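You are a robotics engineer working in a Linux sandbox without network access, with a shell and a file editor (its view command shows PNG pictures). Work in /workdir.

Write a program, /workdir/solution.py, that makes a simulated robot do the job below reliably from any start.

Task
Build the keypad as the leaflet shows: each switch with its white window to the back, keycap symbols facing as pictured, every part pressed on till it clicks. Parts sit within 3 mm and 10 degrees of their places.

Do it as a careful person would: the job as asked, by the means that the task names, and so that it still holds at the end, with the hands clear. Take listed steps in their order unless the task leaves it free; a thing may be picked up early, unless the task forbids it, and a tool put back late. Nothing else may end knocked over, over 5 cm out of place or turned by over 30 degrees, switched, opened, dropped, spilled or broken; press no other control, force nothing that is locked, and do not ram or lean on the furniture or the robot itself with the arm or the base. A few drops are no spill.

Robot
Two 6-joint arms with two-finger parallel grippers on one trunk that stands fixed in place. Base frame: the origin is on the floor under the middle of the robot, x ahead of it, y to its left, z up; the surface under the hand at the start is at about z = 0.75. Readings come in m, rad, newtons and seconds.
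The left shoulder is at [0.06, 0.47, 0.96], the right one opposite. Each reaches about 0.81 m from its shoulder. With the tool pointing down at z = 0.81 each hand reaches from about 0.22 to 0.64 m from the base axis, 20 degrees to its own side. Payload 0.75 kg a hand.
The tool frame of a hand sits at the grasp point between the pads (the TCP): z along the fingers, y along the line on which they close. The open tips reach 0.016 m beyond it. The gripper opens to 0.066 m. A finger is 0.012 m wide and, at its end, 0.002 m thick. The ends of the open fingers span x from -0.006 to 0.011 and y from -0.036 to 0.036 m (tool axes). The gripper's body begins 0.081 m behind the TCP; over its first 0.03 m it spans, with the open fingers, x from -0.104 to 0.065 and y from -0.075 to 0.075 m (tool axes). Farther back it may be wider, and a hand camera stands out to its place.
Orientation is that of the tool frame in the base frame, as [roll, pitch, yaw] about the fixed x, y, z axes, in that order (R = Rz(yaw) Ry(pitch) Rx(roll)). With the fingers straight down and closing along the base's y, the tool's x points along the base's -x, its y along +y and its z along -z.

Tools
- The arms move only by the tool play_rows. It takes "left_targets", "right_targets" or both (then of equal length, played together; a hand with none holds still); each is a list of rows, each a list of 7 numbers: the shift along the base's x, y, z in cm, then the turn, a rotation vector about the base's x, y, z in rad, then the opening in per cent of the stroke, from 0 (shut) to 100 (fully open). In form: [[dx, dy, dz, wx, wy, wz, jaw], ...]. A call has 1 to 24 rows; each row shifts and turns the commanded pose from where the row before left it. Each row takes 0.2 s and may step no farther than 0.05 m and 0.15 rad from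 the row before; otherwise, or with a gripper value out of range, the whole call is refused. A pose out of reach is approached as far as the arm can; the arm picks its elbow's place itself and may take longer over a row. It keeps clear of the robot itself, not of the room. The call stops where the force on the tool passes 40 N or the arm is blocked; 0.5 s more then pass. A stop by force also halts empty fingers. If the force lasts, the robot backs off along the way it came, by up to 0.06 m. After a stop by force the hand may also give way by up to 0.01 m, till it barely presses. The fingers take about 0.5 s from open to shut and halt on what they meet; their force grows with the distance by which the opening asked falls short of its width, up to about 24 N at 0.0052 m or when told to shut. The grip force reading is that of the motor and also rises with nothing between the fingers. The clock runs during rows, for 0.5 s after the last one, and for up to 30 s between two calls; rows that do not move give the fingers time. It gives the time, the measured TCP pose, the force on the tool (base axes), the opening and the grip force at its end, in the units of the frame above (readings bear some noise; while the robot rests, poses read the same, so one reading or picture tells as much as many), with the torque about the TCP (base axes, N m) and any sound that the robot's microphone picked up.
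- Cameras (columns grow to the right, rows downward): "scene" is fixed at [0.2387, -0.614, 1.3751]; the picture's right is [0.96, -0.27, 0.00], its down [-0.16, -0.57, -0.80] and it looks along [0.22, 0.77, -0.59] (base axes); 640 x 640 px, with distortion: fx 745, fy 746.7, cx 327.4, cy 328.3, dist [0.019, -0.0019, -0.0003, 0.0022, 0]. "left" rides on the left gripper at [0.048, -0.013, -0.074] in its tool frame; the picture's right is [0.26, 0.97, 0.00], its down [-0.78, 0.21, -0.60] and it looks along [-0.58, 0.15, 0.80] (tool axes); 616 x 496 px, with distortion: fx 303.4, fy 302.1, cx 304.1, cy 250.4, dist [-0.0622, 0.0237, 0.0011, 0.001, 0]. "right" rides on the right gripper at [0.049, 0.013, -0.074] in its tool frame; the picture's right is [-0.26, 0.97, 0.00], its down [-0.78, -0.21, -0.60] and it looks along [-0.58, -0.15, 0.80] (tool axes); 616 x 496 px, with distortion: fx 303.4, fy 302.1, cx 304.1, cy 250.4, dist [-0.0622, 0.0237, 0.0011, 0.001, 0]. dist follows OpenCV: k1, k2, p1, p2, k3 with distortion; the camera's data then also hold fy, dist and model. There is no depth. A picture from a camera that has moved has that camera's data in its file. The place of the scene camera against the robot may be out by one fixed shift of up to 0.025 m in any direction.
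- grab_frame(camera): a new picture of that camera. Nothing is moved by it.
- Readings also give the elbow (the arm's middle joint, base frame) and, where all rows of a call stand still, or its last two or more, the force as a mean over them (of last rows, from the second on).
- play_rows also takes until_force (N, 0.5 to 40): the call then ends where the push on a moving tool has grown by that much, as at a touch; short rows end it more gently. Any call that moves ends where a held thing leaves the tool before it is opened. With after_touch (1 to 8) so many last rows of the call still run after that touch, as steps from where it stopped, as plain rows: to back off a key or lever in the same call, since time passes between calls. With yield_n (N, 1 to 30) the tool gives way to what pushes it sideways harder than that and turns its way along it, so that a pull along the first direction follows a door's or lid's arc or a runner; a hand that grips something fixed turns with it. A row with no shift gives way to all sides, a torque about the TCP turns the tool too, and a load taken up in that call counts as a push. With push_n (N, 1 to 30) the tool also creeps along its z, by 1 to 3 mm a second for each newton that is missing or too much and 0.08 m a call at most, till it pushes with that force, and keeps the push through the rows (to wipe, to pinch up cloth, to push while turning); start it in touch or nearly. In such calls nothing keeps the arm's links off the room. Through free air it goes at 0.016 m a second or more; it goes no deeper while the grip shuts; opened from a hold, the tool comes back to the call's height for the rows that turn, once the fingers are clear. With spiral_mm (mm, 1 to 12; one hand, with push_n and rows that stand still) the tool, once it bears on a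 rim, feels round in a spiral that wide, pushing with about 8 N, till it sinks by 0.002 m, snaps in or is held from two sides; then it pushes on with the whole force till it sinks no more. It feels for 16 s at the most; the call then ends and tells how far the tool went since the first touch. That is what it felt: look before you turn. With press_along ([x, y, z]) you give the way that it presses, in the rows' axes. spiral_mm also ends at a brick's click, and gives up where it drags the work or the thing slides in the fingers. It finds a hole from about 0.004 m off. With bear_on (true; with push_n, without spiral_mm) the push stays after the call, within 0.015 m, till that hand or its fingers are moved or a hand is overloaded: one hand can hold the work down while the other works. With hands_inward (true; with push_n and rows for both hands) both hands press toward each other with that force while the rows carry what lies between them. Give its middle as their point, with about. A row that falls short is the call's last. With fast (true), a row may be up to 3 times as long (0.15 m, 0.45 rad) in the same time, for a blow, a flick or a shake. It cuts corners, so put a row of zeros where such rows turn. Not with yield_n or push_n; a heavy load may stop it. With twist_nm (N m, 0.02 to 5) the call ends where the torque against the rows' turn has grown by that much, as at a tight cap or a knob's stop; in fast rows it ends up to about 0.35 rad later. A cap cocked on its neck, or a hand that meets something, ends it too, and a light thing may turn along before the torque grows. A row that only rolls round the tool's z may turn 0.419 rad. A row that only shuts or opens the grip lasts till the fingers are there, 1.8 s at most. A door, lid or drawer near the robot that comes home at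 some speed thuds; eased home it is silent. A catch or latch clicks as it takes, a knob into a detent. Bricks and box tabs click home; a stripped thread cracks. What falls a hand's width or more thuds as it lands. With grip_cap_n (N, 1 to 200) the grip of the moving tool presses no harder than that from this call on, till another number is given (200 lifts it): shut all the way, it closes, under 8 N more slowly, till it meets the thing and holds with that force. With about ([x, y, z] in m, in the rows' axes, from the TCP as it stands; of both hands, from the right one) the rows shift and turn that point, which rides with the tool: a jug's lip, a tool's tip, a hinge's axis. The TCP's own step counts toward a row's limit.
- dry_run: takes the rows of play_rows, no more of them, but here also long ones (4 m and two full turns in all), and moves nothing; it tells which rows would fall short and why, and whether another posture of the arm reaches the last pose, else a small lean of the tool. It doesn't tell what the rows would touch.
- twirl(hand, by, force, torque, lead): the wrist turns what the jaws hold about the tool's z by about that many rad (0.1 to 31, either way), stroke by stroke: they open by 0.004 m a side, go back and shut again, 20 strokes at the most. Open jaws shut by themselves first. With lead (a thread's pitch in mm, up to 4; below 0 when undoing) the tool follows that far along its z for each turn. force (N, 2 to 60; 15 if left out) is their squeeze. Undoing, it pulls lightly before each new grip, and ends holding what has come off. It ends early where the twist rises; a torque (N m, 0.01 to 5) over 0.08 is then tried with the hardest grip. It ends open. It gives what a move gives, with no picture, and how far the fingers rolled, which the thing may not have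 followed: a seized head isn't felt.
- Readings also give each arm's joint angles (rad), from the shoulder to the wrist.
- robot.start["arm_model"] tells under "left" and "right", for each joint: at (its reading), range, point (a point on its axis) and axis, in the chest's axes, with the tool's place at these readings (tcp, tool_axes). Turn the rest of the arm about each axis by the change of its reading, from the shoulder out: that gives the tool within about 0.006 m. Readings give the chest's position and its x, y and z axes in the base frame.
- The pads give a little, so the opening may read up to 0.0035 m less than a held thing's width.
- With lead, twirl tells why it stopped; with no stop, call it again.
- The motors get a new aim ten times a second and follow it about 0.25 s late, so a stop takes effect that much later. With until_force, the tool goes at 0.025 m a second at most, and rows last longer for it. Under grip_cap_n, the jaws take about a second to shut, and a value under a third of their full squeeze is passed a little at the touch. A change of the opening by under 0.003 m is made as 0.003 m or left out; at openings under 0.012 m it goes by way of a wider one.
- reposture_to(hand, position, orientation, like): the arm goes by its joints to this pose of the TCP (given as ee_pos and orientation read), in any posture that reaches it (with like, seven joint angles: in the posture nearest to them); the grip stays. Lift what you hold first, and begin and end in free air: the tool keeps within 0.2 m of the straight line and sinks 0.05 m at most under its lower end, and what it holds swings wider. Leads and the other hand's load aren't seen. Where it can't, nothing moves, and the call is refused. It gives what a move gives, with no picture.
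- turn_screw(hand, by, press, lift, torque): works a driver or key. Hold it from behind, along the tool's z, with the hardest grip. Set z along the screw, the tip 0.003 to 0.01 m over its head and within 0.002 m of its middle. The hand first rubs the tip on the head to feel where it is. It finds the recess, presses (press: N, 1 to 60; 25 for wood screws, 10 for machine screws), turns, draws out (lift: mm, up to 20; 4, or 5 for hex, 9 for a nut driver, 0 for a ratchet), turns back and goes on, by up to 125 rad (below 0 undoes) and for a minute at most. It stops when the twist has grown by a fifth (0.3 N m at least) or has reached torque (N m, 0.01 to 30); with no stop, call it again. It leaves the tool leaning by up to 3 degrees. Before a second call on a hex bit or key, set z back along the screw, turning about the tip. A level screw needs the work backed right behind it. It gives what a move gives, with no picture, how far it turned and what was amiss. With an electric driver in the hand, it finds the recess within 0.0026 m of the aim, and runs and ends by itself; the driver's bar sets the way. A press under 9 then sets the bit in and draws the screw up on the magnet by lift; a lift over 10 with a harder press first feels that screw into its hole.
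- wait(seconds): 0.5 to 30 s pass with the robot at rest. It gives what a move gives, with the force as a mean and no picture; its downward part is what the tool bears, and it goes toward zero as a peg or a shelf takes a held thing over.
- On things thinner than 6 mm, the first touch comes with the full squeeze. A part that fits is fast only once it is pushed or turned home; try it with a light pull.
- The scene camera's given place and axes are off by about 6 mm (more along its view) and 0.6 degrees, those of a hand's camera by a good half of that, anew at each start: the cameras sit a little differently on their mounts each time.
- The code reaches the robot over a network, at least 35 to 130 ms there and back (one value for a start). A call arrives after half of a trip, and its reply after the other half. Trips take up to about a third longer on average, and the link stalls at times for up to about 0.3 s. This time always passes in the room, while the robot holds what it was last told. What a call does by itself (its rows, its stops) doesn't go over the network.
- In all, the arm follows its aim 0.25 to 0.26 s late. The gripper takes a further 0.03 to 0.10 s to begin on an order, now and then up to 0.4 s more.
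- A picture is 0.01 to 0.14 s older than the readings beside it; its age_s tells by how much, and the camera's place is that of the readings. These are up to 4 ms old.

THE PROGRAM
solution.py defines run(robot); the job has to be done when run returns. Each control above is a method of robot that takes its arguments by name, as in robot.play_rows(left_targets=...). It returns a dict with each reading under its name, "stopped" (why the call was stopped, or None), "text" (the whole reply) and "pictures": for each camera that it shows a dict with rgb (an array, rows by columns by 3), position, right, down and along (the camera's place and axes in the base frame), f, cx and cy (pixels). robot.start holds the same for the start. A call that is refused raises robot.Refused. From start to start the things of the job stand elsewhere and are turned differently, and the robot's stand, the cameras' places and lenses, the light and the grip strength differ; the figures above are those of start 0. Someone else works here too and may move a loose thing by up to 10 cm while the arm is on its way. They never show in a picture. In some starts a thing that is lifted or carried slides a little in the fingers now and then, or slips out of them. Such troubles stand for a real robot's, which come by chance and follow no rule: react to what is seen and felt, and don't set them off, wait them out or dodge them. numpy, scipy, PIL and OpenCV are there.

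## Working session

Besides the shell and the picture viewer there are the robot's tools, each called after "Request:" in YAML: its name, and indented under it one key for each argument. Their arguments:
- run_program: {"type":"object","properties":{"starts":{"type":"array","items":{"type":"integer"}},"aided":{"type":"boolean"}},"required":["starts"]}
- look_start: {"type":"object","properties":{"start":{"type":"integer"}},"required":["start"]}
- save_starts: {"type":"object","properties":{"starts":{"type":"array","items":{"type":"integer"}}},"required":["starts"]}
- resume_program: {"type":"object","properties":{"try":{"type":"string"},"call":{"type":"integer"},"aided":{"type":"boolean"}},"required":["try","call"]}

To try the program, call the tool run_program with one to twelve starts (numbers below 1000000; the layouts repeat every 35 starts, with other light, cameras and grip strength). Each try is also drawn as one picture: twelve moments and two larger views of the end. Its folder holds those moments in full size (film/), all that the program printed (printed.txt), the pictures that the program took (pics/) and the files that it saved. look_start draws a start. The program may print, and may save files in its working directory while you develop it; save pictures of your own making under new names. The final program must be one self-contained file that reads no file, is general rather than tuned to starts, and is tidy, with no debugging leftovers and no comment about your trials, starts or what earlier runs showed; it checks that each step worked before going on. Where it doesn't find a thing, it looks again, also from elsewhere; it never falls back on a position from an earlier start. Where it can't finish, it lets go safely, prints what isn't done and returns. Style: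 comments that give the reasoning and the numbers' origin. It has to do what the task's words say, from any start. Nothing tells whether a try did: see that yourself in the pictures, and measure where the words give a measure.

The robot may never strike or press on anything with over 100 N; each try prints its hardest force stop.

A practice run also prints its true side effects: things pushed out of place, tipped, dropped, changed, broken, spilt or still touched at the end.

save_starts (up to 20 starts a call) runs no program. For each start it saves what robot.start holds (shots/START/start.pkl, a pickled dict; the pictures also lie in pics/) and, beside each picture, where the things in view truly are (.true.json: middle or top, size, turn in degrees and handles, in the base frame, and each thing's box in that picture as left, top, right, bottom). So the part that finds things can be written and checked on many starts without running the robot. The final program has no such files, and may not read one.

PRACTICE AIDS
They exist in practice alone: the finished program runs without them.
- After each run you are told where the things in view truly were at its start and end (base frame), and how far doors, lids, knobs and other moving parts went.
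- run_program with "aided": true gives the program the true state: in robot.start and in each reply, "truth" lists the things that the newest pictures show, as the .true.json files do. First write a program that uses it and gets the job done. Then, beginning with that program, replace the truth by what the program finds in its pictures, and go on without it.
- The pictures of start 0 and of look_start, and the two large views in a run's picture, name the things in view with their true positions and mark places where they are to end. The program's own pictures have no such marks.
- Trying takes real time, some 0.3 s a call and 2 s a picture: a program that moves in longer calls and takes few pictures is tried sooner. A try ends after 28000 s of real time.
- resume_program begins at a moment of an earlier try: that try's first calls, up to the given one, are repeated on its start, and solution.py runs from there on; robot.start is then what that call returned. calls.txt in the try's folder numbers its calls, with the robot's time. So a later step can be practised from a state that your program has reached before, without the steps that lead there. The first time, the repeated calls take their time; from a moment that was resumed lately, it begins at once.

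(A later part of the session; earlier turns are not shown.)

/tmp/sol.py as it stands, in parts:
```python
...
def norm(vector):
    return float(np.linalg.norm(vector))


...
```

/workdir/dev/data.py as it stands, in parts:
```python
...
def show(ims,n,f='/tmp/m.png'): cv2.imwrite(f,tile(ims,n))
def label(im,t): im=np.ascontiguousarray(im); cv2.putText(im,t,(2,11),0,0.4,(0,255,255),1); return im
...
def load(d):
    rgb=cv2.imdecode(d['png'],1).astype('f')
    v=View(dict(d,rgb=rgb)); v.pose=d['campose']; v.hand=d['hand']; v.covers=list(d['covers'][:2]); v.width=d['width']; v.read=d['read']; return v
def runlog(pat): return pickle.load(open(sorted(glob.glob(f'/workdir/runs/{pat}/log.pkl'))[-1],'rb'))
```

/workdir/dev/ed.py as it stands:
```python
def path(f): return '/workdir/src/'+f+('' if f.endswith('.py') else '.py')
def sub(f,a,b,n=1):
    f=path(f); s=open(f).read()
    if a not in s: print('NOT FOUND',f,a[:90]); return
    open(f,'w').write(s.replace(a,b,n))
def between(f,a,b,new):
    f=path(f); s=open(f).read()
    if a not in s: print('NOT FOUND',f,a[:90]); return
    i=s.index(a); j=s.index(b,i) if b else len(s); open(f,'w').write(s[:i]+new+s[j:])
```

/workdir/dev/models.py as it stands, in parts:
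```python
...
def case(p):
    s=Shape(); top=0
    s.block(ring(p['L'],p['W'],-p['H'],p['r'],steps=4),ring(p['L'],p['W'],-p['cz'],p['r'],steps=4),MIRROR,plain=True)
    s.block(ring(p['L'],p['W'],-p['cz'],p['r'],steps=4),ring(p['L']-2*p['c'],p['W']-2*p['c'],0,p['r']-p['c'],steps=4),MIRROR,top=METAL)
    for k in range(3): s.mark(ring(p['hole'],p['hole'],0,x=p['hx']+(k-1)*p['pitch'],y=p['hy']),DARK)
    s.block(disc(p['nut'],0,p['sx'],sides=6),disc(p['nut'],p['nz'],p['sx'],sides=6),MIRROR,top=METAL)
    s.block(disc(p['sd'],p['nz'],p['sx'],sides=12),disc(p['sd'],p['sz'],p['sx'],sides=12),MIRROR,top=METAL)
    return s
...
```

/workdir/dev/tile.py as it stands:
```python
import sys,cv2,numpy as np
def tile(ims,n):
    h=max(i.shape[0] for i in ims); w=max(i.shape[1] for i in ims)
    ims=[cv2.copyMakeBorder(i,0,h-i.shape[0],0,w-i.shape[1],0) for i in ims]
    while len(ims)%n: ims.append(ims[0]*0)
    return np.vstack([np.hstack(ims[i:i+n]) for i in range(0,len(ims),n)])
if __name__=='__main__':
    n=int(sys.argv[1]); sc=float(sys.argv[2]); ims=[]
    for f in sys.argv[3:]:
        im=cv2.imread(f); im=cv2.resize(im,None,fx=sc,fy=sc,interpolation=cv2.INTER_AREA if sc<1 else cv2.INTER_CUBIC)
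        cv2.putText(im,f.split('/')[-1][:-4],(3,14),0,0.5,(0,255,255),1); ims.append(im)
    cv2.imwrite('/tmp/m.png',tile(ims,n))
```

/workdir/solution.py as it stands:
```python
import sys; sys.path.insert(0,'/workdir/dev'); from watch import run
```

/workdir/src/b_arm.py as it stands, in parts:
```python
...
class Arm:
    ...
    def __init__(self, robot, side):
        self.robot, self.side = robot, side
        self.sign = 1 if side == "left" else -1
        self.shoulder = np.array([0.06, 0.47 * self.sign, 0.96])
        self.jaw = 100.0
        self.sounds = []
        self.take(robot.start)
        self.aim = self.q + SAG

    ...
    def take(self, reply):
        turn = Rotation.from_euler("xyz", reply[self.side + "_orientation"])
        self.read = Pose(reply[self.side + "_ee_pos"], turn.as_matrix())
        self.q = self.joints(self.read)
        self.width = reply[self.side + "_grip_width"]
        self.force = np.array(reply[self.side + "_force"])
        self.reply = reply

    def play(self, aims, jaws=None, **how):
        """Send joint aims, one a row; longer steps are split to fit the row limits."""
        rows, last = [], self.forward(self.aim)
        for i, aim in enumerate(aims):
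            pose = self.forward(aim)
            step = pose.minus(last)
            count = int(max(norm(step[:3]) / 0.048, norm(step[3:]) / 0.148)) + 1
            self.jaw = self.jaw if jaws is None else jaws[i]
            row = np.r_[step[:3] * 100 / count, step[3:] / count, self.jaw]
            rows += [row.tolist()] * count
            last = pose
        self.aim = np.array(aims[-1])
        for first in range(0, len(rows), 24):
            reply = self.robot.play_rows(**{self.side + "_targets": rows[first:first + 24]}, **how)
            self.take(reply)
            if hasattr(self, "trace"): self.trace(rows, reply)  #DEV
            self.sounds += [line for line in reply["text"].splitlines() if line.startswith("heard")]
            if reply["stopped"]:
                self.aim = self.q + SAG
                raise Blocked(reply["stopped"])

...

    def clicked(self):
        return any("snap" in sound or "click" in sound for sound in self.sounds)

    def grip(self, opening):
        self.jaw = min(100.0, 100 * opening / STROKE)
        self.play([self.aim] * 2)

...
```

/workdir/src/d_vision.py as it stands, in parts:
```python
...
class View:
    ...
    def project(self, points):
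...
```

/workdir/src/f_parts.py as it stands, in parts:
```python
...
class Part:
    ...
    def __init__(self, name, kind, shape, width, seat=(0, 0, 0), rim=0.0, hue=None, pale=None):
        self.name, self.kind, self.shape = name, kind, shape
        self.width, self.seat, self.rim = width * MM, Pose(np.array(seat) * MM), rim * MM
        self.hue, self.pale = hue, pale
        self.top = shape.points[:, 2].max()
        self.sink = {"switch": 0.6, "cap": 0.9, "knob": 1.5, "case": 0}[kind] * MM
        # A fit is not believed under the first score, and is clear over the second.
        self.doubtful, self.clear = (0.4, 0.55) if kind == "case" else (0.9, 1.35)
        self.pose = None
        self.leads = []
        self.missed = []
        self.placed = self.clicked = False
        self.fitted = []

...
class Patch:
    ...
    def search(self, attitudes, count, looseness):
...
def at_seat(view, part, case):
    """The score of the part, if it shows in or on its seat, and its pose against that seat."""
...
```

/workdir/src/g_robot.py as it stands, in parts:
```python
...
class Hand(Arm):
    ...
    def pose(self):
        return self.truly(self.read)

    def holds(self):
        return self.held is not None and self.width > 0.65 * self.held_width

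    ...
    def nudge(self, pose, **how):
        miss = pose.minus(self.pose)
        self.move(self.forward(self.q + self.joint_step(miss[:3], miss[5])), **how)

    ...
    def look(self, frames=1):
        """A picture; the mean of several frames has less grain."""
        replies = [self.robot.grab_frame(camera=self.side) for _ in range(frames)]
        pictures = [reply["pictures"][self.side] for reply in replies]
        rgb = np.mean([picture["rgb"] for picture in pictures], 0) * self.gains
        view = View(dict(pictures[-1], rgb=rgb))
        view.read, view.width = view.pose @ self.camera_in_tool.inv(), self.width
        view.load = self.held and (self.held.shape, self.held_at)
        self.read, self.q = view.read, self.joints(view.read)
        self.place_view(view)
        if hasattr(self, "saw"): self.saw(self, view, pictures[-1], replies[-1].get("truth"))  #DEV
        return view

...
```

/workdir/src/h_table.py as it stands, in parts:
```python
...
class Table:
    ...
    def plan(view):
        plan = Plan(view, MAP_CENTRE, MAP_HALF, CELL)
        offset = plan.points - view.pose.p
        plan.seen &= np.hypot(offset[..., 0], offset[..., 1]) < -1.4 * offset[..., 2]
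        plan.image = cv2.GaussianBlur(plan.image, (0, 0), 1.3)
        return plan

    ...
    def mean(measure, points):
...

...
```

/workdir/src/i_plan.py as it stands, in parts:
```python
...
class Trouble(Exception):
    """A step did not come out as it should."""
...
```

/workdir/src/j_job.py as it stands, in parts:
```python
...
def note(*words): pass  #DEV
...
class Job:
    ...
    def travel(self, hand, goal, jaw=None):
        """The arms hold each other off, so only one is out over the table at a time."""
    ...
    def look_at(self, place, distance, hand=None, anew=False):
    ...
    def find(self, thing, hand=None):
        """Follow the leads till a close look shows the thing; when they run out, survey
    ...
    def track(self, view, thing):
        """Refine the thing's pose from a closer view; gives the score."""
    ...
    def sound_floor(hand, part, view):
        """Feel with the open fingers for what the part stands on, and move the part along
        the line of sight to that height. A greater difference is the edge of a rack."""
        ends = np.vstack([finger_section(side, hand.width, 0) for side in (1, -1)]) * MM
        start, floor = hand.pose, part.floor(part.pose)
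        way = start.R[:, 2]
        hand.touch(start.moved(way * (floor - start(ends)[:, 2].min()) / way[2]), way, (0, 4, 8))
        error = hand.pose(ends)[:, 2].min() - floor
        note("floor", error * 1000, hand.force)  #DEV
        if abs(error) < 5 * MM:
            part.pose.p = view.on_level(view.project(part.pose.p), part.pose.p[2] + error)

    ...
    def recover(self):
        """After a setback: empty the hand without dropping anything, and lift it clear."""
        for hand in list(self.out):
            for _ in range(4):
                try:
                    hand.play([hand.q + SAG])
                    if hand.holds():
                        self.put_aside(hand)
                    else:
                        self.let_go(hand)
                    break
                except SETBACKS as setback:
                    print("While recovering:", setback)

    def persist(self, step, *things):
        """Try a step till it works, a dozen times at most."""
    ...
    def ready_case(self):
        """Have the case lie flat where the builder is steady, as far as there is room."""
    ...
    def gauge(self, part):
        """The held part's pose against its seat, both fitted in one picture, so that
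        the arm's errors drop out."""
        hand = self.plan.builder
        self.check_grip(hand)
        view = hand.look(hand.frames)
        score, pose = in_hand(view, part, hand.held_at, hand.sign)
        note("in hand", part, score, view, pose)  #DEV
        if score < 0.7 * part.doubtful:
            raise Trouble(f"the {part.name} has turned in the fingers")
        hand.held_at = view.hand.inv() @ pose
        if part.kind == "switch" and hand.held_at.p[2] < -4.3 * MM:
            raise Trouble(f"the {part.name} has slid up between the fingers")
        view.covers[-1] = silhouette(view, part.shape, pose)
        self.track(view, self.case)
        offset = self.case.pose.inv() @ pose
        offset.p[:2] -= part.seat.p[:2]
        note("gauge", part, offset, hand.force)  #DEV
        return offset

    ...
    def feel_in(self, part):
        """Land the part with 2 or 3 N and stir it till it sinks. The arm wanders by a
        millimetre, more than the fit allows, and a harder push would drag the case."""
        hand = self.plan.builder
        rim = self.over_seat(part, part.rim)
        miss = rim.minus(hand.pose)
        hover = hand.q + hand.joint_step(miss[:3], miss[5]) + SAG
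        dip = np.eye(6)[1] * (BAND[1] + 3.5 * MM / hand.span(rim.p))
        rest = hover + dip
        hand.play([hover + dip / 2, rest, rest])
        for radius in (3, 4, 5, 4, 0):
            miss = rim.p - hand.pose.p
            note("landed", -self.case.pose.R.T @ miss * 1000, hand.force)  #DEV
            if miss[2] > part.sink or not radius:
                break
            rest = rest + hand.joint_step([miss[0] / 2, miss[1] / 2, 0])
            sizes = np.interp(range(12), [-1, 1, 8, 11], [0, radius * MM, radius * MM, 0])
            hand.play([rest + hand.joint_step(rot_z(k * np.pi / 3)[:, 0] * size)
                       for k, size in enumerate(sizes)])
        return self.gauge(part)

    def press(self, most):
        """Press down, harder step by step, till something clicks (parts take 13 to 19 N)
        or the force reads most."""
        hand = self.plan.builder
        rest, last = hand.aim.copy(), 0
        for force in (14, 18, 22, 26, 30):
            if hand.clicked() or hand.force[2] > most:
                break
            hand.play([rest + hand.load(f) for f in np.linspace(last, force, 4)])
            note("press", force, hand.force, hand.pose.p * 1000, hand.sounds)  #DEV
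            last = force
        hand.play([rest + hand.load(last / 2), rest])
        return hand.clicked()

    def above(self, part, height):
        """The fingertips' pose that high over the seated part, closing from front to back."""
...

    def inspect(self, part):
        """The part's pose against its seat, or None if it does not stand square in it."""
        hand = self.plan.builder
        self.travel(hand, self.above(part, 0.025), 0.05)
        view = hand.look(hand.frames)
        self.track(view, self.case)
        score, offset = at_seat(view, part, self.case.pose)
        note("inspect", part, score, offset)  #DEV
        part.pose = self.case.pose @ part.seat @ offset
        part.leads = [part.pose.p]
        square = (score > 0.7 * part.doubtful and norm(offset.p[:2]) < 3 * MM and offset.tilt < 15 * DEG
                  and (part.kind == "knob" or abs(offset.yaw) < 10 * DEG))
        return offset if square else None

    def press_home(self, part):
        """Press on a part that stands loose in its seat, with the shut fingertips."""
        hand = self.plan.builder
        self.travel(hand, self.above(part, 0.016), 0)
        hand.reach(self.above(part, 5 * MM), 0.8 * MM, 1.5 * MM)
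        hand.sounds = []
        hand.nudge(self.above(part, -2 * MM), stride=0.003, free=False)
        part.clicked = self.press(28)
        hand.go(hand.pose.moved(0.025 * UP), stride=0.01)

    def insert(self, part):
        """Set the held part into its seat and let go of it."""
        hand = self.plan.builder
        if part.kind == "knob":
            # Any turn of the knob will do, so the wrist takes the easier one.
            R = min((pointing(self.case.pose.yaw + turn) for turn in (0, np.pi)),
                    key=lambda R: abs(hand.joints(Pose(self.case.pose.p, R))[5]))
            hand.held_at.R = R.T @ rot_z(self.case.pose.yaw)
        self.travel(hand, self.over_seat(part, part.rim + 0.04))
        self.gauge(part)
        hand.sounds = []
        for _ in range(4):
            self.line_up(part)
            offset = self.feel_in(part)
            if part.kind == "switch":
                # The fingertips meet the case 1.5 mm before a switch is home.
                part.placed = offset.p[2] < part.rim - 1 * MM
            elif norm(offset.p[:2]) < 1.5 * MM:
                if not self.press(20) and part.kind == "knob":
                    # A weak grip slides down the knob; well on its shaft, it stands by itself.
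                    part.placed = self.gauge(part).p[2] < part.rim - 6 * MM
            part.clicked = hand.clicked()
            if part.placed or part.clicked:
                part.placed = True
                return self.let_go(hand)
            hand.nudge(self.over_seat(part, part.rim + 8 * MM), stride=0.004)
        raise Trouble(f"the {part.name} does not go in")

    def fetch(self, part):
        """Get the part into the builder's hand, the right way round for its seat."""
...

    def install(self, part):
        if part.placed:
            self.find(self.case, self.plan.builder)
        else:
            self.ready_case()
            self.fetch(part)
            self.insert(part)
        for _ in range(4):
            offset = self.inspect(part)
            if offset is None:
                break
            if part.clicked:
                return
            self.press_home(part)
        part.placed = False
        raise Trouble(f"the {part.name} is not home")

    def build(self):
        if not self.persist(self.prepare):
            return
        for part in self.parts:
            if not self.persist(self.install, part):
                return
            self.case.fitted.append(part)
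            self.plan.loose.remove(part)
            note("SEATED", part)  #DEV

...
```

```bash
cd /workdir && f(){ sed -E 's/ +/ /g; s/\[ /[/g; s/^[0-9]+s //' | cut -c1-135; }; grep -B12 -m1 "v47 SETBACK" runs/034_start44/trace.txt | f | tail -9; grep "v4[56] ferry\|level\|v94 ferry" runs/034_start44/out.txt | f; grep -B60 -m1 "SETBACK" runs/034_start38/out.txt | grep -v "track case" | sed -E 's/ F \[.*//' | f | grep -v landed | tail -22; grep -m1 -A9 "gripped blue" runs/034_start38/out.txt | f
cat > /tmp/v.py <<'E'
import sys; sys.path.insert(0,'/workdir/dev')
from data import *
ims=[]
for a in sys.argv[2:]:
    r,i=a.split(':'); d=runlog(r)[int(i)]; v=load(d)
    im=(255*np.clip(v.rgb[:,:,::-1]/np.percentile(v.rgb,99.5),0,1)**.7).astype('uint8').copy()
    for n in d['notes']:
        for p,c in((n[3],(255,255,0)),(n[4],(0,0,255))):
            if p is not None: cv2.circle(im,tuple(int(x) for x in v.project(p.p)),22,c,1)
    ims.append(label(cv2.resize(im,None,fx=.65,fy=.65,interpolation=cv2.INTER_AREA),a))
show(ims,int(sys.argv[1]))
E
cp /tmp/v.py dev/v.py; python dev/v.py 3 034_start44:17 034_start44:95 034_start62:23
```

```text
 # l 2 [0. 0. 0.] -> [629.5 68.4 753.1] F [0.5 -0.9 -0.9] w 14.5 aim-q [-3.2 -29.6 -1.3 -1.5 -3.7 -3.5] 
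v47 gripped purple switch 14.5 [-0.6 0.3 -1.2]
 # l 3 [-2.6 -1. 29.6] -> [629.5 69.3 776.6] F [14.7 -8.6 -5.4] w 14.5 aim-q [0.6 -38.4 -8.4 3.3 18.7 -2.4] 
 # l 16 [-323.6 16.4 0.4] -> [313.5 88.4 800.7] F [0.1 0. 3. ] w 14.5 aim-q [2.3 5. 4.1 -9.4 -14. 16.9] 
 # l 4 [-2.7 -0.3 -32.2] -> [312.6 89.6 769. ] F [1.1 -0.1 2.8] w 14.5 aim-q [4.5 -7.5 -4. 3.6 -2.5 -3.7] 
 # l 4 [0.4 -2.2 -7.7] -> [313.1 88.9 767.8] F [-3. 8.1 15.6] w 14.5 aim-q [1.7 6.9 -10.2 -3.2 -14.4 3.7] 
v47 set down purple switch [2.1 -1.1 11.2] [-3. 8.1 15.6] 2.19
 # l 2 [0. 0. 0.] -> [312.5 90.1 767.1] F [-0.4 2. 1.2] w 22.7 aim-q [-2. -21.5 -10.3 2.1 -2.1 -2.4] stopped in row 1 (left hand): the 
v47 SETBACK stopped in row 1 (left hand): the force on the tool passed its limit at 40 N (the readings are from after the stop); the co
v10 level right [5.3 1.7 0. ] 0.1
v11 level left [-2.2 -2.4 0. ] 4.91
v15 level left [0.9 -5.8 0. ] 1.28
v45 ferry purple switch 1.2 left y-35/l42 -> [310. 90. 750.] y-0/l42
v19 gauge [0.9 2.4 44.9] [0.3 1.2 0.5] TRUE [1.4 2.3 45. ] y1 T2
v20 in hand blue switch 1.25 [-1.3 -0.1 -1.2] [-0.4 -0.8]
v20 gauge [-2. 3.5 11.9] [0.4 1.3 -0.4] TRUE [-1.7 3.1 11. ] y0 T2
v21 in hand blue switch 1.25 [-1.3 0. -1.1] [-1.5 -1. ]
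v21 gauge [-1.3 0.5 9.4] [1.2 -0.5 -0.2] TRUE [-1.1 0.4 9. ] y0 T3
v22 in hand blue switch 1.14 [-1.3 -0.2 -1.2] [0.2 -0.8]
v22 gauge [-2.1 -1. 5.2] [-2. -0.1 0.3] TRUE [0.6 -0.7 2. ] y1 T3
v23 in hand blue switch 1.32 [-1. 0. -1.5] [-2. -0.4]
v23 gauge [-3.1 4.4 11.1] [2.5 0.3 -2.2] TRUE [-0.7 3.9 8. ] y-2 T4
v24 in hand blue switch 1.27 [-1.3 -0.1 -1.3] [-1. -1.2]
v24 gauge [0.2 1.4 10.6] [0.6 -1.1 0.1] TRUE [1.2 1.4 10. ] y0 T3
v25 in hand blue switch 1.13 [-1.4 -0.2 -1.2] [0.3 -1.7]
v25 gauge [-1.8 -0.8 4.9] [-2.6 -1.3 0.4] TRUE [0. -0.2 3. ] y0 T2
v26 in hand blue switch 1.26 [-1. -0.1 -1.5] [-1.7 -0.3]
v26 gauge [-2.2 1.5 11.1] [1.2 1.3 -1.5] TRUE [-0.2 1.8 8. ] y-1 T3
v27 in hand blue switch 1.13 [-1.1 -0.1 -1.6] [0.1 -0.8]
v27 gauge [-2.1 -0.7 5.2] [-1.4 0.1 0.5] TRUE [0.8 -0.2 2. ] y0 T3
v28 in hand blue switch 1.31 [-0.8 -0.2 -2. ] [-0.5 -1.3]
v28 gauge [-2.7 1.5 12.9] [0.5 -0.2 -0.5] TRUE [-0.1 2.5 9. ] y-1 T4
v29 in hand blue switch 1.08 [-1.1 -0.1 -2.2] [0.4 -1.1]
v29 gauge [-2. -0.7 5.5] [-1. -1.3 0.2] TRUE [-0.5 0.3 3. ] y0 T2
v29 SETBACK the blue switch does not go in
v18 gripped blue switch 14.4 [0. 0.9 0.1]
v19 in hand blue switch 1.25 [-1.3 -0.1 -1.2] [-0.8 -0.6]
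v19 track case 0.67 [298.6 103.2 772.6] y-149 T1 ERR [2.6 -0.8 0.6] y-2 T0
v19 gauge [0.9 2.4 44.9] [0.3 1.2 0.5] TRUE [1.4 2.3 45. ] y1 T2 F [-3.6 6.5 0.9]
v20 in hand blue switch 1.25 [-1.3 -0.1 -1.2] [-0.4 -0.8]
v20 track case 0.61 [297.1 104.1 772.6] y-149 T1 ERR [1.1 0.1 0.6] y-2 T0
v20 gauge [-2. 3.5 11.9] [0.4 1.3 -0.4] TRUE [-1.7 3.1 11. ] y0 T2 F [0.3 -1.2 3.1]
v21 in hand blue switch 1.25 [-1.3 0. -1.1] [-1.5 -1. ]
v21 track case 0.58 [296.7 104.2 772.6] y-149 T1 ERR [0.7 0.2 0.6] y-2 T0
v21 gauge [-1.3 0.5 9.4] [1.2 -0.5 -0.2] TRUE [-1.1 0.4 9. ] y0 T3 F [4.1 -7.1 -3.5]
```

View /tmp/m.png

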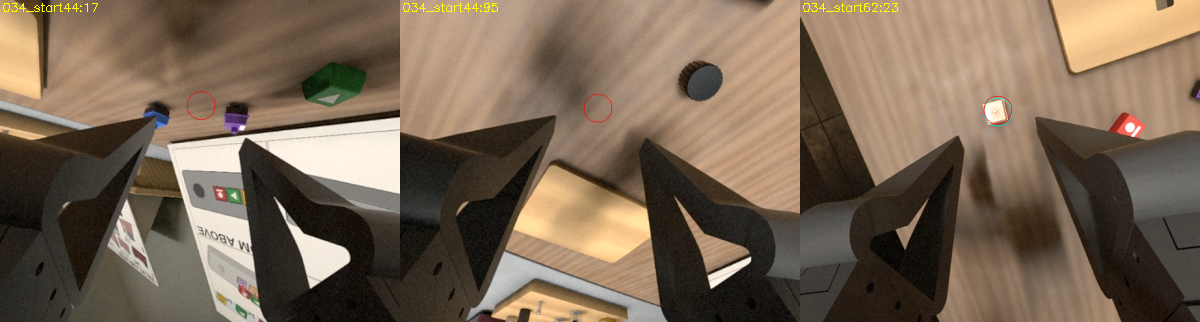

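```bash
cd /workdir && f(){ sed -E 's/ +/ /g; s/\[ /[/g; s/^[0-9]+s //' | cut -c1-135; }; grep "v2[259] \|v27 " runs/034_start38/out.txt | grep "track\|landed" | f | head -12; grep "v1[67] \|v9[45] " runs/034_start44/out.txt | f;  grep "v2[23] " runs/034_start62/out.txt | f
```

```text
v22 track case 0.63 [295.6 103.3 770.8] y-150 T2 ERR [-0.4 -0.7 -1.2] y-3 T0
v25 track case 0.62 [294.8 104.8 771.1] y-148 T1 ERR [-0.2 -0.2 -0.9] y-3 T0
v27 track case 0.65 [294.8 104.8 771.1] y-147 T2 ERR [-0.2 -1.2 -0.9] y-3 T0
v29 track case 0.6 [294.3 105.7 771.2] y-146 T1 ERR [0.3 -0.3 -0.8] y-3 T0
v16 spot blue switch 1.65 [605.1 31.1 759.7] y95 T0 ERR [16.1 24.1 0.7] y4 T0
v16 ferry blue switch 3.4 left y-55/l50 -> [320. 90. 750.] y-150/l50
v17 lost blue switch 0.0
v17 track blue switch 0.0 none
v17 SETBACK the blue switch is no longer there
v94 spot knob 1.68 [384.4 109. 755.3] y-2 T1 ERR [-7.6 14. -2.7] y-159 T0
v95 lost knob 0.0
v95 track knob 0.0 none
v95 SETBACK the knob is no longer there
v22 spot orange switch 1.71 [319.1 150.2 758.8] y82 T1 ERR [-2.9 6.2 -0.2] y-3 T0
v22 ferry orange switch 0.4 right y-98/l-27 -> [320. -120. 750.] y60/l-27
v23 lost orange switch -1.9
v23 track orange switch -1.11 [318.6 149.2 759.9] y-8 T97 ERR [-3.4 5.2 0.9] y-93 T0
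v23 SETBACK the orange switch is no longer there
```

```bash
cd /workdir && cat > dev/sunk.py <<'E'
import re,glob,sys,numpy as np
np.set_printoptions(precision=1,suppress=True,linewidth=200)
R={'switch':[],'cap':[],'knob':[]}; rim={'switch':5.6,'cap':14.7,'knob':20.7}
for pat in sys.argv[1:]:
  for f in sorted(glob.glob(f'/workdir/runs/{pat}/out.txt')):
    land=None;kind=None
    for l in open(f):
        v=lambda s:[float(x) for x in s.split()]
        m=re.search(r'landed \[(.*?)\]',l)
        if m: land=v(m[1])
        m=re.search(r'in hand .*?(switch|cap|knob)',l)
        if m: kind=m[1]
        m=re.search(r'gauge \[(.*?)\].*TRUE \[(.*?)\]',l)
        if m and land: R[kind].append([v(m[1])[2],rim[kind]+land[2],v(m[2])[2],*(np.array(v(m[1]))-v(m[2]))[:2]]); land=None
for k,r in R.items():
    r=np.array(r); e=r[:,:2]-r[:,2:3]
    print(k,len(r),'vision,motor bias',e.mean(0),'sd',e.std(0),'max',np.abs(e).max(0),'mean-of-two sd',e.mean(1).std().round(1),'xy sd',r[:,3:].std(0))
    for z in np.unique(r[:,2].round()):
        s=r[r[:,2].round()==z]; print('   true',z,len(s),'vis',s[:,0].min(),s[:,0].max(),'mot',s[:,1].min().round(1),s[:,1].max().round(1))
E
python dev/sunk.py '03[1-4]*'
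```

```text
switch 73 vision,motor bias [-0.1 -0.4] sd [1.  4.2] max [ 3.2 35.2] mean-of-two sd 2.3 xy sd [0.8 0.5]
   true 2.0 7 vis 0.8 5.2 mot 2.4 5.1
   true 3.0 17 vis 1.8 5.5 mot 2.8 5.9
   true 4.0 26 vis 3.0 5.0 mot 2.9 5.2
   true 5.0 13 vis 3.2 5.4 mot 3.7 5.2
   true 6.0 7 vis 4.6 6.2 mot 4.4 6.8
   true 8.0 2 vis 4.8 5.9 mot 4.2 4.9
   true 41.0 1 vis 40.6 40.6 mot 5.8 5.8
cap 41 vision,motor bias [0.5 0.5] sd [0.7 0.6] max [2.6 2.7] mean-of-two sd 0.6 xy sd [0.7 0.4]
   true 12.0 1 vis 12.7 12.7 mot 13.0 13.0
   true 13.0 38 vis 11.4 15.6 mot 12.6 15.7
   true 14.0 2 vis 13.0 13.5 mot 13.4 13.4
knob 31 vision,motor bias [-0.9 -0.8] sd [0.9 1.1] max [2.8 3.5] mean-of-two sd 1.0 xy sd [0.7 0.4]
   true 15.0 3 vis 14.6 15.7 mot 14.4 16.0
   true 16.0 2 vis 15.3 16.6 mot 16.3 17.0
   true 17.0 2 vis 16.7 17.8 mot 16.9 18.1
   true 18.0 3 vis 17.4 17.6 mot 17.7 17.9
   true 19.0 5 vis 17.3 18.6 mot 17.4 19.0
   true 20.0 11 vis 17.6 19.5 mot 18.0 19.2
   true 21.0 4 vis 18.2 19.3 mot 17.8 19.6
   true 22.0 1 vis 20.7 20.7 mot 18.5 18.5
```

```bash
cd /workdir && for r in 033_start44 034_start44 033_start62 034_start62 034_start53 034_start43; do echo $r $(awk '/ ferry /{f=$NF; g=$(NF-5)} /set down/{match($0,/\[[^]]*\]/); s=substr($0,RSTART+1,RLENGTH-2); n=split(s,a," "); if(f!="" && f !~ /l-?0$/) printf "%s:%s ", f, a[3]; f=""}' runs/$r/out.txt | cut -c1-330); done
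```

```text
033_start44 y60/l42:0.4 y60/l50:10.3 y-60/l-15:7.9 y120/l-35:1.5 y60/l42:7.2 y-30/l27:-2.2 y-30/l15:-0.2 y-30/l15:0. y-60/l-15:6.1 y-60/l15:-2.4 y-60/l27:-3. y-30/l-15:6.4 y-30/l15:-1.3 y-90/l35:11.7 y30/l42:6.8 y120/l50:15.3 y-90/l42:9.1 y-0/l-15:5.3 y-30/l-27:10.6 y-60/l15:-3.1 y-30/l-15:5.9
034_start44 y90/l42:-2. y-30/l-15:7.5 y-0/l42:11.2 y-60/l27:0.8 y-150/l-27:-6.9 y60/l35:-2.4
033_start62 y-60/l15:-4. y-0/l35:2.4 y120/l42:-0.7 y120/l50:-1.7 y30/l-35:-2.2 y-0/l42:1.4 y-0/l35:0.3 y60/l-15:-1.1 y60/l-15:-0.2 y60/l-15:0. y60/l15:1.8 y60/l-27:-1.6
034_start62 y-60/l27:-2.7 y-60/l35:-4.5 y120/l42:2.3 y60/l-27:-5.4 y-60/l15:-1.2 y60/l-15:-3.4
034_start53 y15/l-27:10.6 y-30/l35:0.4 y60/l15:1. y60/l42:3.1 y-60/l-27:-2.6 y-90/l50:9.9 y-120/l42:1.8
034_start43 y-75/l15:-2.6 y-90/l50:0.5 y120/l42:-3.1 y30/l-15:-2.2 y60/l-15:1.2
```

```bash
cd /workdir && python - <<'E'
import re,glob,numpy as np
np.set_printoptions(precision=2,suppress=True,linewidth=200)
R={}
for f in sorted(glob.glob('runs/03[1-4]*/out.txt')):
    for l in open(f):
        m=re.search(r'inspect (.*?) ([-0-9.]+) \[(.*?)\] \[(.*?)\] TRUE \[(.*?)\] y(\S+) T(\d+)',l)
        if m:
            v=lambda s:[float(x) for x in s.split()]
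            p,r,t=v(m[3]),v(m[4]),v(m[5])
            if np.hypot(*t[:2])<3 and int(m[7])<8: R.setdefault(m[1],[]).append([float(m[2]),np.hypot(*p[:2]),np.hypot(*r[:2]),abs(r[2]),p[2]-(t[2]-{'h':1,'p':12,'b':10}[m[1][-1]])])
            else: print(f[5:16],l[:130].strip())
for k,r in R.items():
    r=np.array(r); print(k,len(r),'score min',r[:,0].min(),'xy,tilt,yaw max',r[:,1:4].max(0),'z err',r[:,4].mean().round(1),r[:,4].std().round(1))
E
grep -c "is not home" runs/03[1-4]*/out.txt | grep -v ":0"
```

```text
033_start38 222s v36 inspect blue switch 1.2 [ 0.3 -0.1  4. ] [ 4.1 -1.1  2.4] TRUE [0.1 0.4 5. ] y-1 T13
033_start38 627s v117 inspect knob 0.44 [0.1 0.2 2.6] [-1.4 -1.  -0.2] TRUE [13.5 -5.7 11. ] y-99 T90
blue switch 32 score min 1.43 xy,tilt,yaw max [1.08 2.86 1.2 ] z err 0.5 0.9
orange switch 32 score min 1.37 xy,tilt,yaw max [0.73 4.44 1.6 ] z err 0.7 0.7
purple switch 30 score min 1.4 xy,tilt,yaw max [1.03 3.59 2.1 ] z err 0.4 1.1
yellow cap 13 score min 1.37 xy,tilt,yaw max [1.12 4.24 1.5 ] z err 1.2 0.7
green cap 13 score min 1.43 xy,tilt,yaw max [1.6  5.17 0.7 ] z err 0.8 1.3
red cap 13 score min 1.64 xy,tilt,yaw max [1.2  4.27 0.8 ] z err 0.9 1.2
knob 12 score min 0.96 xy,tilt,yaw max [0.94 4.2  1.3 ] z err -0.8 1.6
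runs/033_start38/out.txt:1
```

```bash
cd /workdir && python - <<'E'
import sys; sys.path.insert(0,'dev')
from ed import *
sub('j_job','''        error = hand.pose(ends)[:, 2].min() - floor
''','''        # The pads stand 0.6 mm proud of the fingers' drawn ends.
        error = hand.pose(ends)[:, 2].min() - 0.6 * MM - floor
''')
sub('j_job','''        if score < 0.7 * part.doubtful:
            raise Trouble(f"the {part.name} has turned''','''        # Against the case, which has no colour either, the knob scores less.
        if score < (0.5 if part.kind == "knob" else 0.7) * part.doubtful:
            raise Trouble(f"the {part.name} has turned''')
sub('j_job','''        millimetre, more than the fit allows, and a harder push would drag the case."""''','''        millimetre, more than the fit allows, and a harder push would drag the case. Gives
        how far it was felt to sink."""''')
sub('j_job','''                       for k, size in enumerate(sizes)])
        return self.gauge(part)
''','''                       for k, size in enumerate(sizes)])
        return miss[2]
''')
between('j_job','            offset = self.feel_in(part)\n','            part.clicked = hand.clicked()\n            if part.placed','''            felt = self.feel_in(part)
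            offset = self.gauge(part)
            seen, start = part.rim - offset.p[2], hand.pose.p[2]
            if part.kind == "switch":
                # The fingertips meet the case 1.5 mm before a switch is home.
                part.placed = seen > 1 * MM or felt > 2.2 * MM
            elif norm(offset.p[:2]) < 1.5 * MM:
                self.press(20)
                # The grip may slide down the knob; once on its shaft, it stands by itself.
                part.placed = (part.kind == "knob" and max(seen, felt) > 1 * MM
                               and start - hand.pose.p[2] > 5 * MM)
''')
between('j_job','    def inspect(self, part):','    def press_home','''    def inspect(self, part):
        """Whether the part stands square in its seat. Glare can wash it out, so the
        second look is from another side."""
        hand = self.plan.builder
        self.travel(hand, self.above(part, 0.025), 0.05)
        for anew in (False, True):
            place = self.case.pose(part.seat.p)
            view = self.look_at(place, 0.15, hand, anew)[1] if anew else hand.look(hand.frames)
            self.track(view, self.case)
            score, offset = at_seat(view, part, self.case.pose)
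            note("inspect", part, score, offset)  #DEV
            part.pose = self.case.pose @ part.seat @ offset
            part.leads = [part.pose.p]
            if (score > 0.7 * part.doubtful and norm(offset.p[:2]) < 3 * MM and offset.tilt < 15 * DEG
                    and (part.kind == "knob" or abs(offset.yaw) < 10 * DEG)):
                return True
        return False

''')
between('j_job','''        for _ in range(4):
            offset = self.inspect(part)''','    def build(self)','''        for _ in range(4):
            if not self.inspect(part):
                break
            if part.clicked:
                return
            self.press_home(part)
        # What has clicked is fast; taking it anew would lift the case.
        part.placed = part.clicked
        raise Trouble(f"the {part.name} is not seen to be home")

''')
E
grep -n "def press_home" -A12 src/j_job.py
```

```text
428:    def press_home(self, part):
429-        """Press on a part that stands loose in its seat, with the shut fingertips."""
430-        hand = self.plan.builder
431-        self.travel(hand, self.above(part, 0.016), 0)
432-        hand.reach(self.above(part, 5 * MM), 0.8 * MM, 1.5 * MM)
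433-        hand.sounds = []
434-        hand.nudge(self.above(part, -2 * MM), stride=0.003, free=False)
435-        part.clicked = self.press(28)
436-        hand.go(hand.pose.moved(0.025 * UP), stride=0.01)
437-
438-    def insert(self, part):
439-        """Set the held part into its seat and let go of it."""
440-        hand = self.plan.builder
```

```bash
cd /workdir && cat runs/0[23]*/trace.txt | grep "^   #" | grep -o "heard: [^']*" | sort | uniq -c; for r in runs/034*; do grep "^   #" $r/trace.txt | grep -c snap; done; python - <<'E'
import sys; sys.path.insert(0,'dev')
from ed import *
sub('b_arm','''            self.sounds += [line for line in reply["text"].splitlines() if line.startswith("heard")]
''','''            self.listen(reply)
''')
sub('b_arm','''        self.sounds = []
''','''        self.clicked = False
''')
between('b_arm','    def clicked(self):','    def grip(','''    def listen(self, reply):
        sounds = [line for line in reply["text"].splitlines() if line.startswith("heard")]
        self.clicked |= any("snap" in sound or "click" in sound for sound in sounds)

''')
sub('b_arm','        self.reply = reply\n','')
sub('g_robot','''        pictures = [reply["pictures"][self.side] for reply in replies]
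''','''        for reply in replies:
            self.listen(reply)
        pictures = [reply["pictures"][self.side] for reply in replies]
''')
sub('f_parts','self.placed = self.clicked = False','self.placed = False')
sub('j_job','''                    if hand.holds():
                        self.put_aside''','''                    if hand.holds() and not hand.clicked:
                        self.put_aside''')
sub('j_job','if hand.clicked() or hand.force[2] > most','if hand.clicked or hand.force[2] > most')
sub('j_job','hand.pose.p * 1000, hand.sounds)','hand.pose.p * 1000, "SNAP" * hand.clicked)')
sub('j_job','''        hand.play([rest + hand.load(last / 2), rest])
        return hand.clicked()
''','''        hand.play([rest + hand.load(last / 2), rest])
''')
sub('j_job','''        hand.sounds = []
        hand.nudge(self.above(part, -2 * MM), stride=0.003, free=False)
        part.clicked = self.press(28)
''','''        hand.nudge(self.above(part, -2 * MM), stride=0.003, free=False)
        self.press(28)
''')
sub('j_job','''        hand.sounds = []
        for _ in range(4):
            self.line_up''','''        for _ in range(4):
            self.line_up''')
sub('j_job','''            part.clicked = hand.clicked()
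            if part.placed or part.clicked:
                part.placed = True
                return''','''            if part.placed or hand.clicked:
                return''')
between('j_job','    def install(self, part):','    def build(self)','''    def install(self, part):
        """A part that has clicked is fast and is never taken anew: that would lift the case."""
        hand = self.plan.builder
        if part.placed or hand.clicked:
            self.find(self.case, hand)
        else:
            self.ready_case()
            self.fetch(part)
            self.insert(part)
        for _ in range(4):
            if not self.inspect(part):
                break
            if hand.clicked:
                return
            self.press_home(part)
        part.placed = False
        raise Trouble(f"the {part.name} is not seen to be home")

''')
sub('j_job','''        for part in self.parts:
            if not self.persist(self.install, part):''','''        for part in self.parts:
            self.plan.builder.clicked = False
            if not self.persist(self.install, part):''')
E
grep -n "sounds\|\.reply\b\|clicked" src/*.py dev/watch.py | grep -v "^src/b_arm" | cut -c1-140; python dev/smoke.py 027_start47 | tail -1
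```

```text
    117 heard: snap
      1 heard: thud
7
7
7
7
7
src/j_job.py:270:                    if hand.holds() and not hand.clicked:
src/j_job.py:395:            if hand.clicked or hand.force[2] > most:
src/j_job.py:398:            note("press", force, hand.force, hand.pose.p * 1000, "SNAP" * hand.clicked)  #DEV
src/j_job.py:459:            if part.placed or hand.clicked:
src/j_job.py:475:        """A part that has clicked is fast and is never taken anew: that would lift the case."""
src/j_job.py:477:        if part.placed or hand.clicked:
src/j_job.py:486:            if hand.clicked:
src/j_job.py:496:            self.plan.builder.clicked = False
ok 2.4s
```

View /workdir/runs/034_start43/film.png

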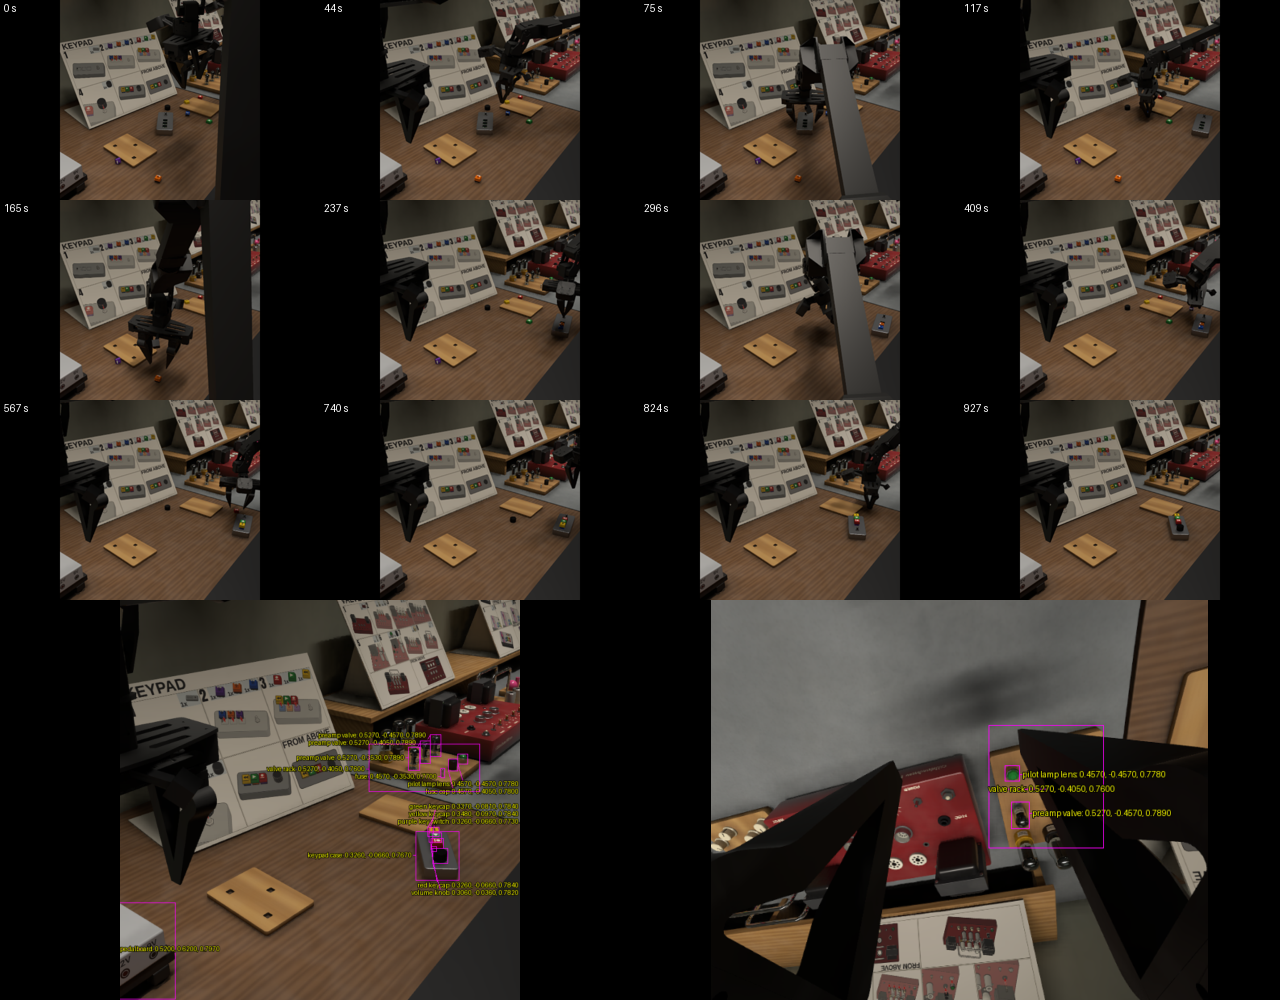

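```bash
cd /workdir && cp solution.py dev/wrapper.py && python dev/build.py && python -c "import ast;ast.parse(open('solution.py').read())" && wc -l solution.py && grep -c "DEV\|note(" solution.py
```

```text
/workdir/solution.py 2006 lines; long: [(759, 101), (806, 103), (1232, 102), (1263, 101), (1361, 101), (1412, 107), (1420, 105), (1441, 101), (1474, 106), (1603, 105), (1757, 101), (1807, 102), (1902, 101), (1916, 102)]
used once: ['__call__', '__matmul__']
2006 solution.py
3
```

```bash
cd /workdir && grep -n "DEV\|note(" solution.py
```

```text
1114:            self.note(plan)
1124:    def note(self, plan):
1559:        self.plan.table.note(Table.plan(view))
```

Request:
run_program:
  starts: [74,76]

```text
start 74: the program ran to its end; ended at 1034 s after 713 calls; force stops 0; side effects: none; picture: runs/035_start74/film.png
truly, at the start (base frame, m): keypad case middle [0.476, 0.043, 0.767], turned -66.0 degrees; blue key switch middle [0.557, -0.049, 0.759], turned -50.0 degrees; orange key switch middle [0.386, 0.129, 0.759], turned 112.0 degrees; purple key switch middle [0.429, 0.31, 0.759], turned 142.0 degrees; yellow keycap middle [0.4, 0.027, 0.755], turned -107.0 degrees; green keycap middle [0.598, -0.021, 0.755], turned 106.0 degrees; red keycap middle [0.371, -0.101, 0.755], turned -82.0 degrees; volume knob middle [0.557, 0.096, 0.758], turned 47.0 degrees; switch rack middle [0.499, 0.2, 0.755], turned -90.0 degrees; red patch lead middle [0.435, 0.497, 0.754]; yellow power lead middle [0.333, 0.497, 0.752]; keycap rack middle [0.499, -0.12, 0.755], turned -90.0 degrees; jack plug middle [0.405, 0.589, 0.757], turned 0.0 degrees; jack plug middle [0.465, 0.589, 0.757], turned 0.0 degrees; leaflet middle [0.745,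 0.041, 0.883], turned -96.0 degrees; power plug middle [0.363, 0.612, 0.755], turned 0.0 degrees
truly, at the end (base frame, m): keypad case middle [0.388, 0.105, 0.767], turned -125.0 degrees; yellow keycap middle [0.41, 0.136, 0.784], turned -125.0 degrees; green keycap middle [0.399, 0.12, 0.784], turned -124.0 degrees; red keycap middle [0.388, 0.105, 0.784], turned -125.0 degrees; volume knob middle [0.368, 0.075, 0.782], turned 117.0 degrees; yellow power lead middle [0.333, 0.497, 0.752]; power plug middle [0.303, 0.612, 0.755], turned 0.0 degrees; jack plug middle [0.405, 0.589, 0.757], turned 0.0 degrees; power plug middle [0.363, 0.612, 0.755], turned 0.0 degrees; red patch lead middle [0.435, 0.497, 0.754]; jack plug middle [0.465, 0.589, 0.757], turned 0.0 degrees; pilot lamp lens middle [0.507, -0.407, 0.778], turned -90.0 degrees; fuse cap middle [0.507, -0.355, 0.78], turned -90.0 degrees; preamp valve middle [0.577, -0.407, 0.789], turned -90.0 degrees; fuse middle [0.507, -0.303, 0.77], turned -90.0 degrees; amplifier chassis middle [0.567, -0.64, 0.815], turned -90.0 degrees
Setback: the case is no longer there
Setback: the yellow cap does not go in
Setback: the yellow cap does not go in
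Setback: the yellow cap does not go in
The keypad is built.

start 76: the program ran to its end; ended at 549 s after 384 calls; force stops 0; side effects: none; picture: runs/035_start76/film.png
truly, at the start (base frame, m): keypad case middle [0.432, 0.068, 0.767], turned 71.0 degrees; blue key switch middle [0.562, 0.142, 0.759], turned 41.0 degrees; orange key switch middle [0.348, 0.042, 0.759], turned -42.0 degrees; purple key switch middle [0.546, 0.319, 0.759], turned -31.0 degrees; yellow keycap middle [0.581, -0.113, 0.755], turned -151.0 degrees; green keycap middle [0.306, -0.021, 0.755], turned 167.0 degrees; red keycap middle [0.564, -0.042, 0.755], turned -100.0 degrees; volume knob middle [0.538, 0.043, 0.758], turned -92.0 degrees; switch rack middle [0.449, 0.2, 0.755], turned -90.0 degrees; keycap rack middle [0.449, -0.12, 0.755], turned -90.0 degrees; fuse middle [0.457, -0.303, 0.77], turned -90.0 degrees; preamp valve middle [0.527, -0.303, 0.789], turned -90.0 degrees; yellow power lead middle [0.283, 0.497, 0.752]; leaflet middle [0.721, 0.049, 0.883], turned -86.0 degrees; red patch lead middle [0.385, 0.497, 0.754]; preamp valve middle [0.527, -0.355, 0.789], turned -90.0 degrees
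truly, at the end (base frame, m): keypad case middle [0.275, 0.104, 0.767], turned 77.0 degrees; purple key switch middle [0.275, 0.104, 0.773], turned 77.0 degrees; yellow keycap middle [0.267, 0.067, 0.784], turned 78.0 degrees; green keycap middle [0.271, 0.086, 0.784], turned 77.0 degrees; red keycap middle [0.275, 0.104, 0.784], turned 77.0 degrees; volume knob middle [0.284, 0.139, 0.782], turned 99.0 degrees; yellow power lead middle [0.283, 0.497, 0.752]; red patch lead middle [0.385, 0.497, 0.754]; pilot lamp lens middle [0.457, -0.407, 0.778], turned -90.0 degrees; fuse cap middle [0.457, -0.355, 0.78], turned -90.0 degrees; preamp valve middle [0.527, -0.407, 0.789], turned -90.0 degrees; amplifier chassis middle [0.517, -0.64, 0.815], turned -90.0 degrees; pedalboard middle [0.52, 0.67, 0.797], turned -90.0 degrees; fuse middle [0.457, -0.303, 0.77], turned -90.0 degrees; valve rack middle [0.527, -0.355, 0.76], turned -90.0 degrees; preamp valve middle [0.527, -0.303, 0.789], turned -90.0 degrees
The keypad is built.
```

```bash
cd /workdir && cp solution.py dev/good1.py && cp dev/wrapper.py solution.py && du -sh runs | tail -1
```

```text
3.8G	runs
```

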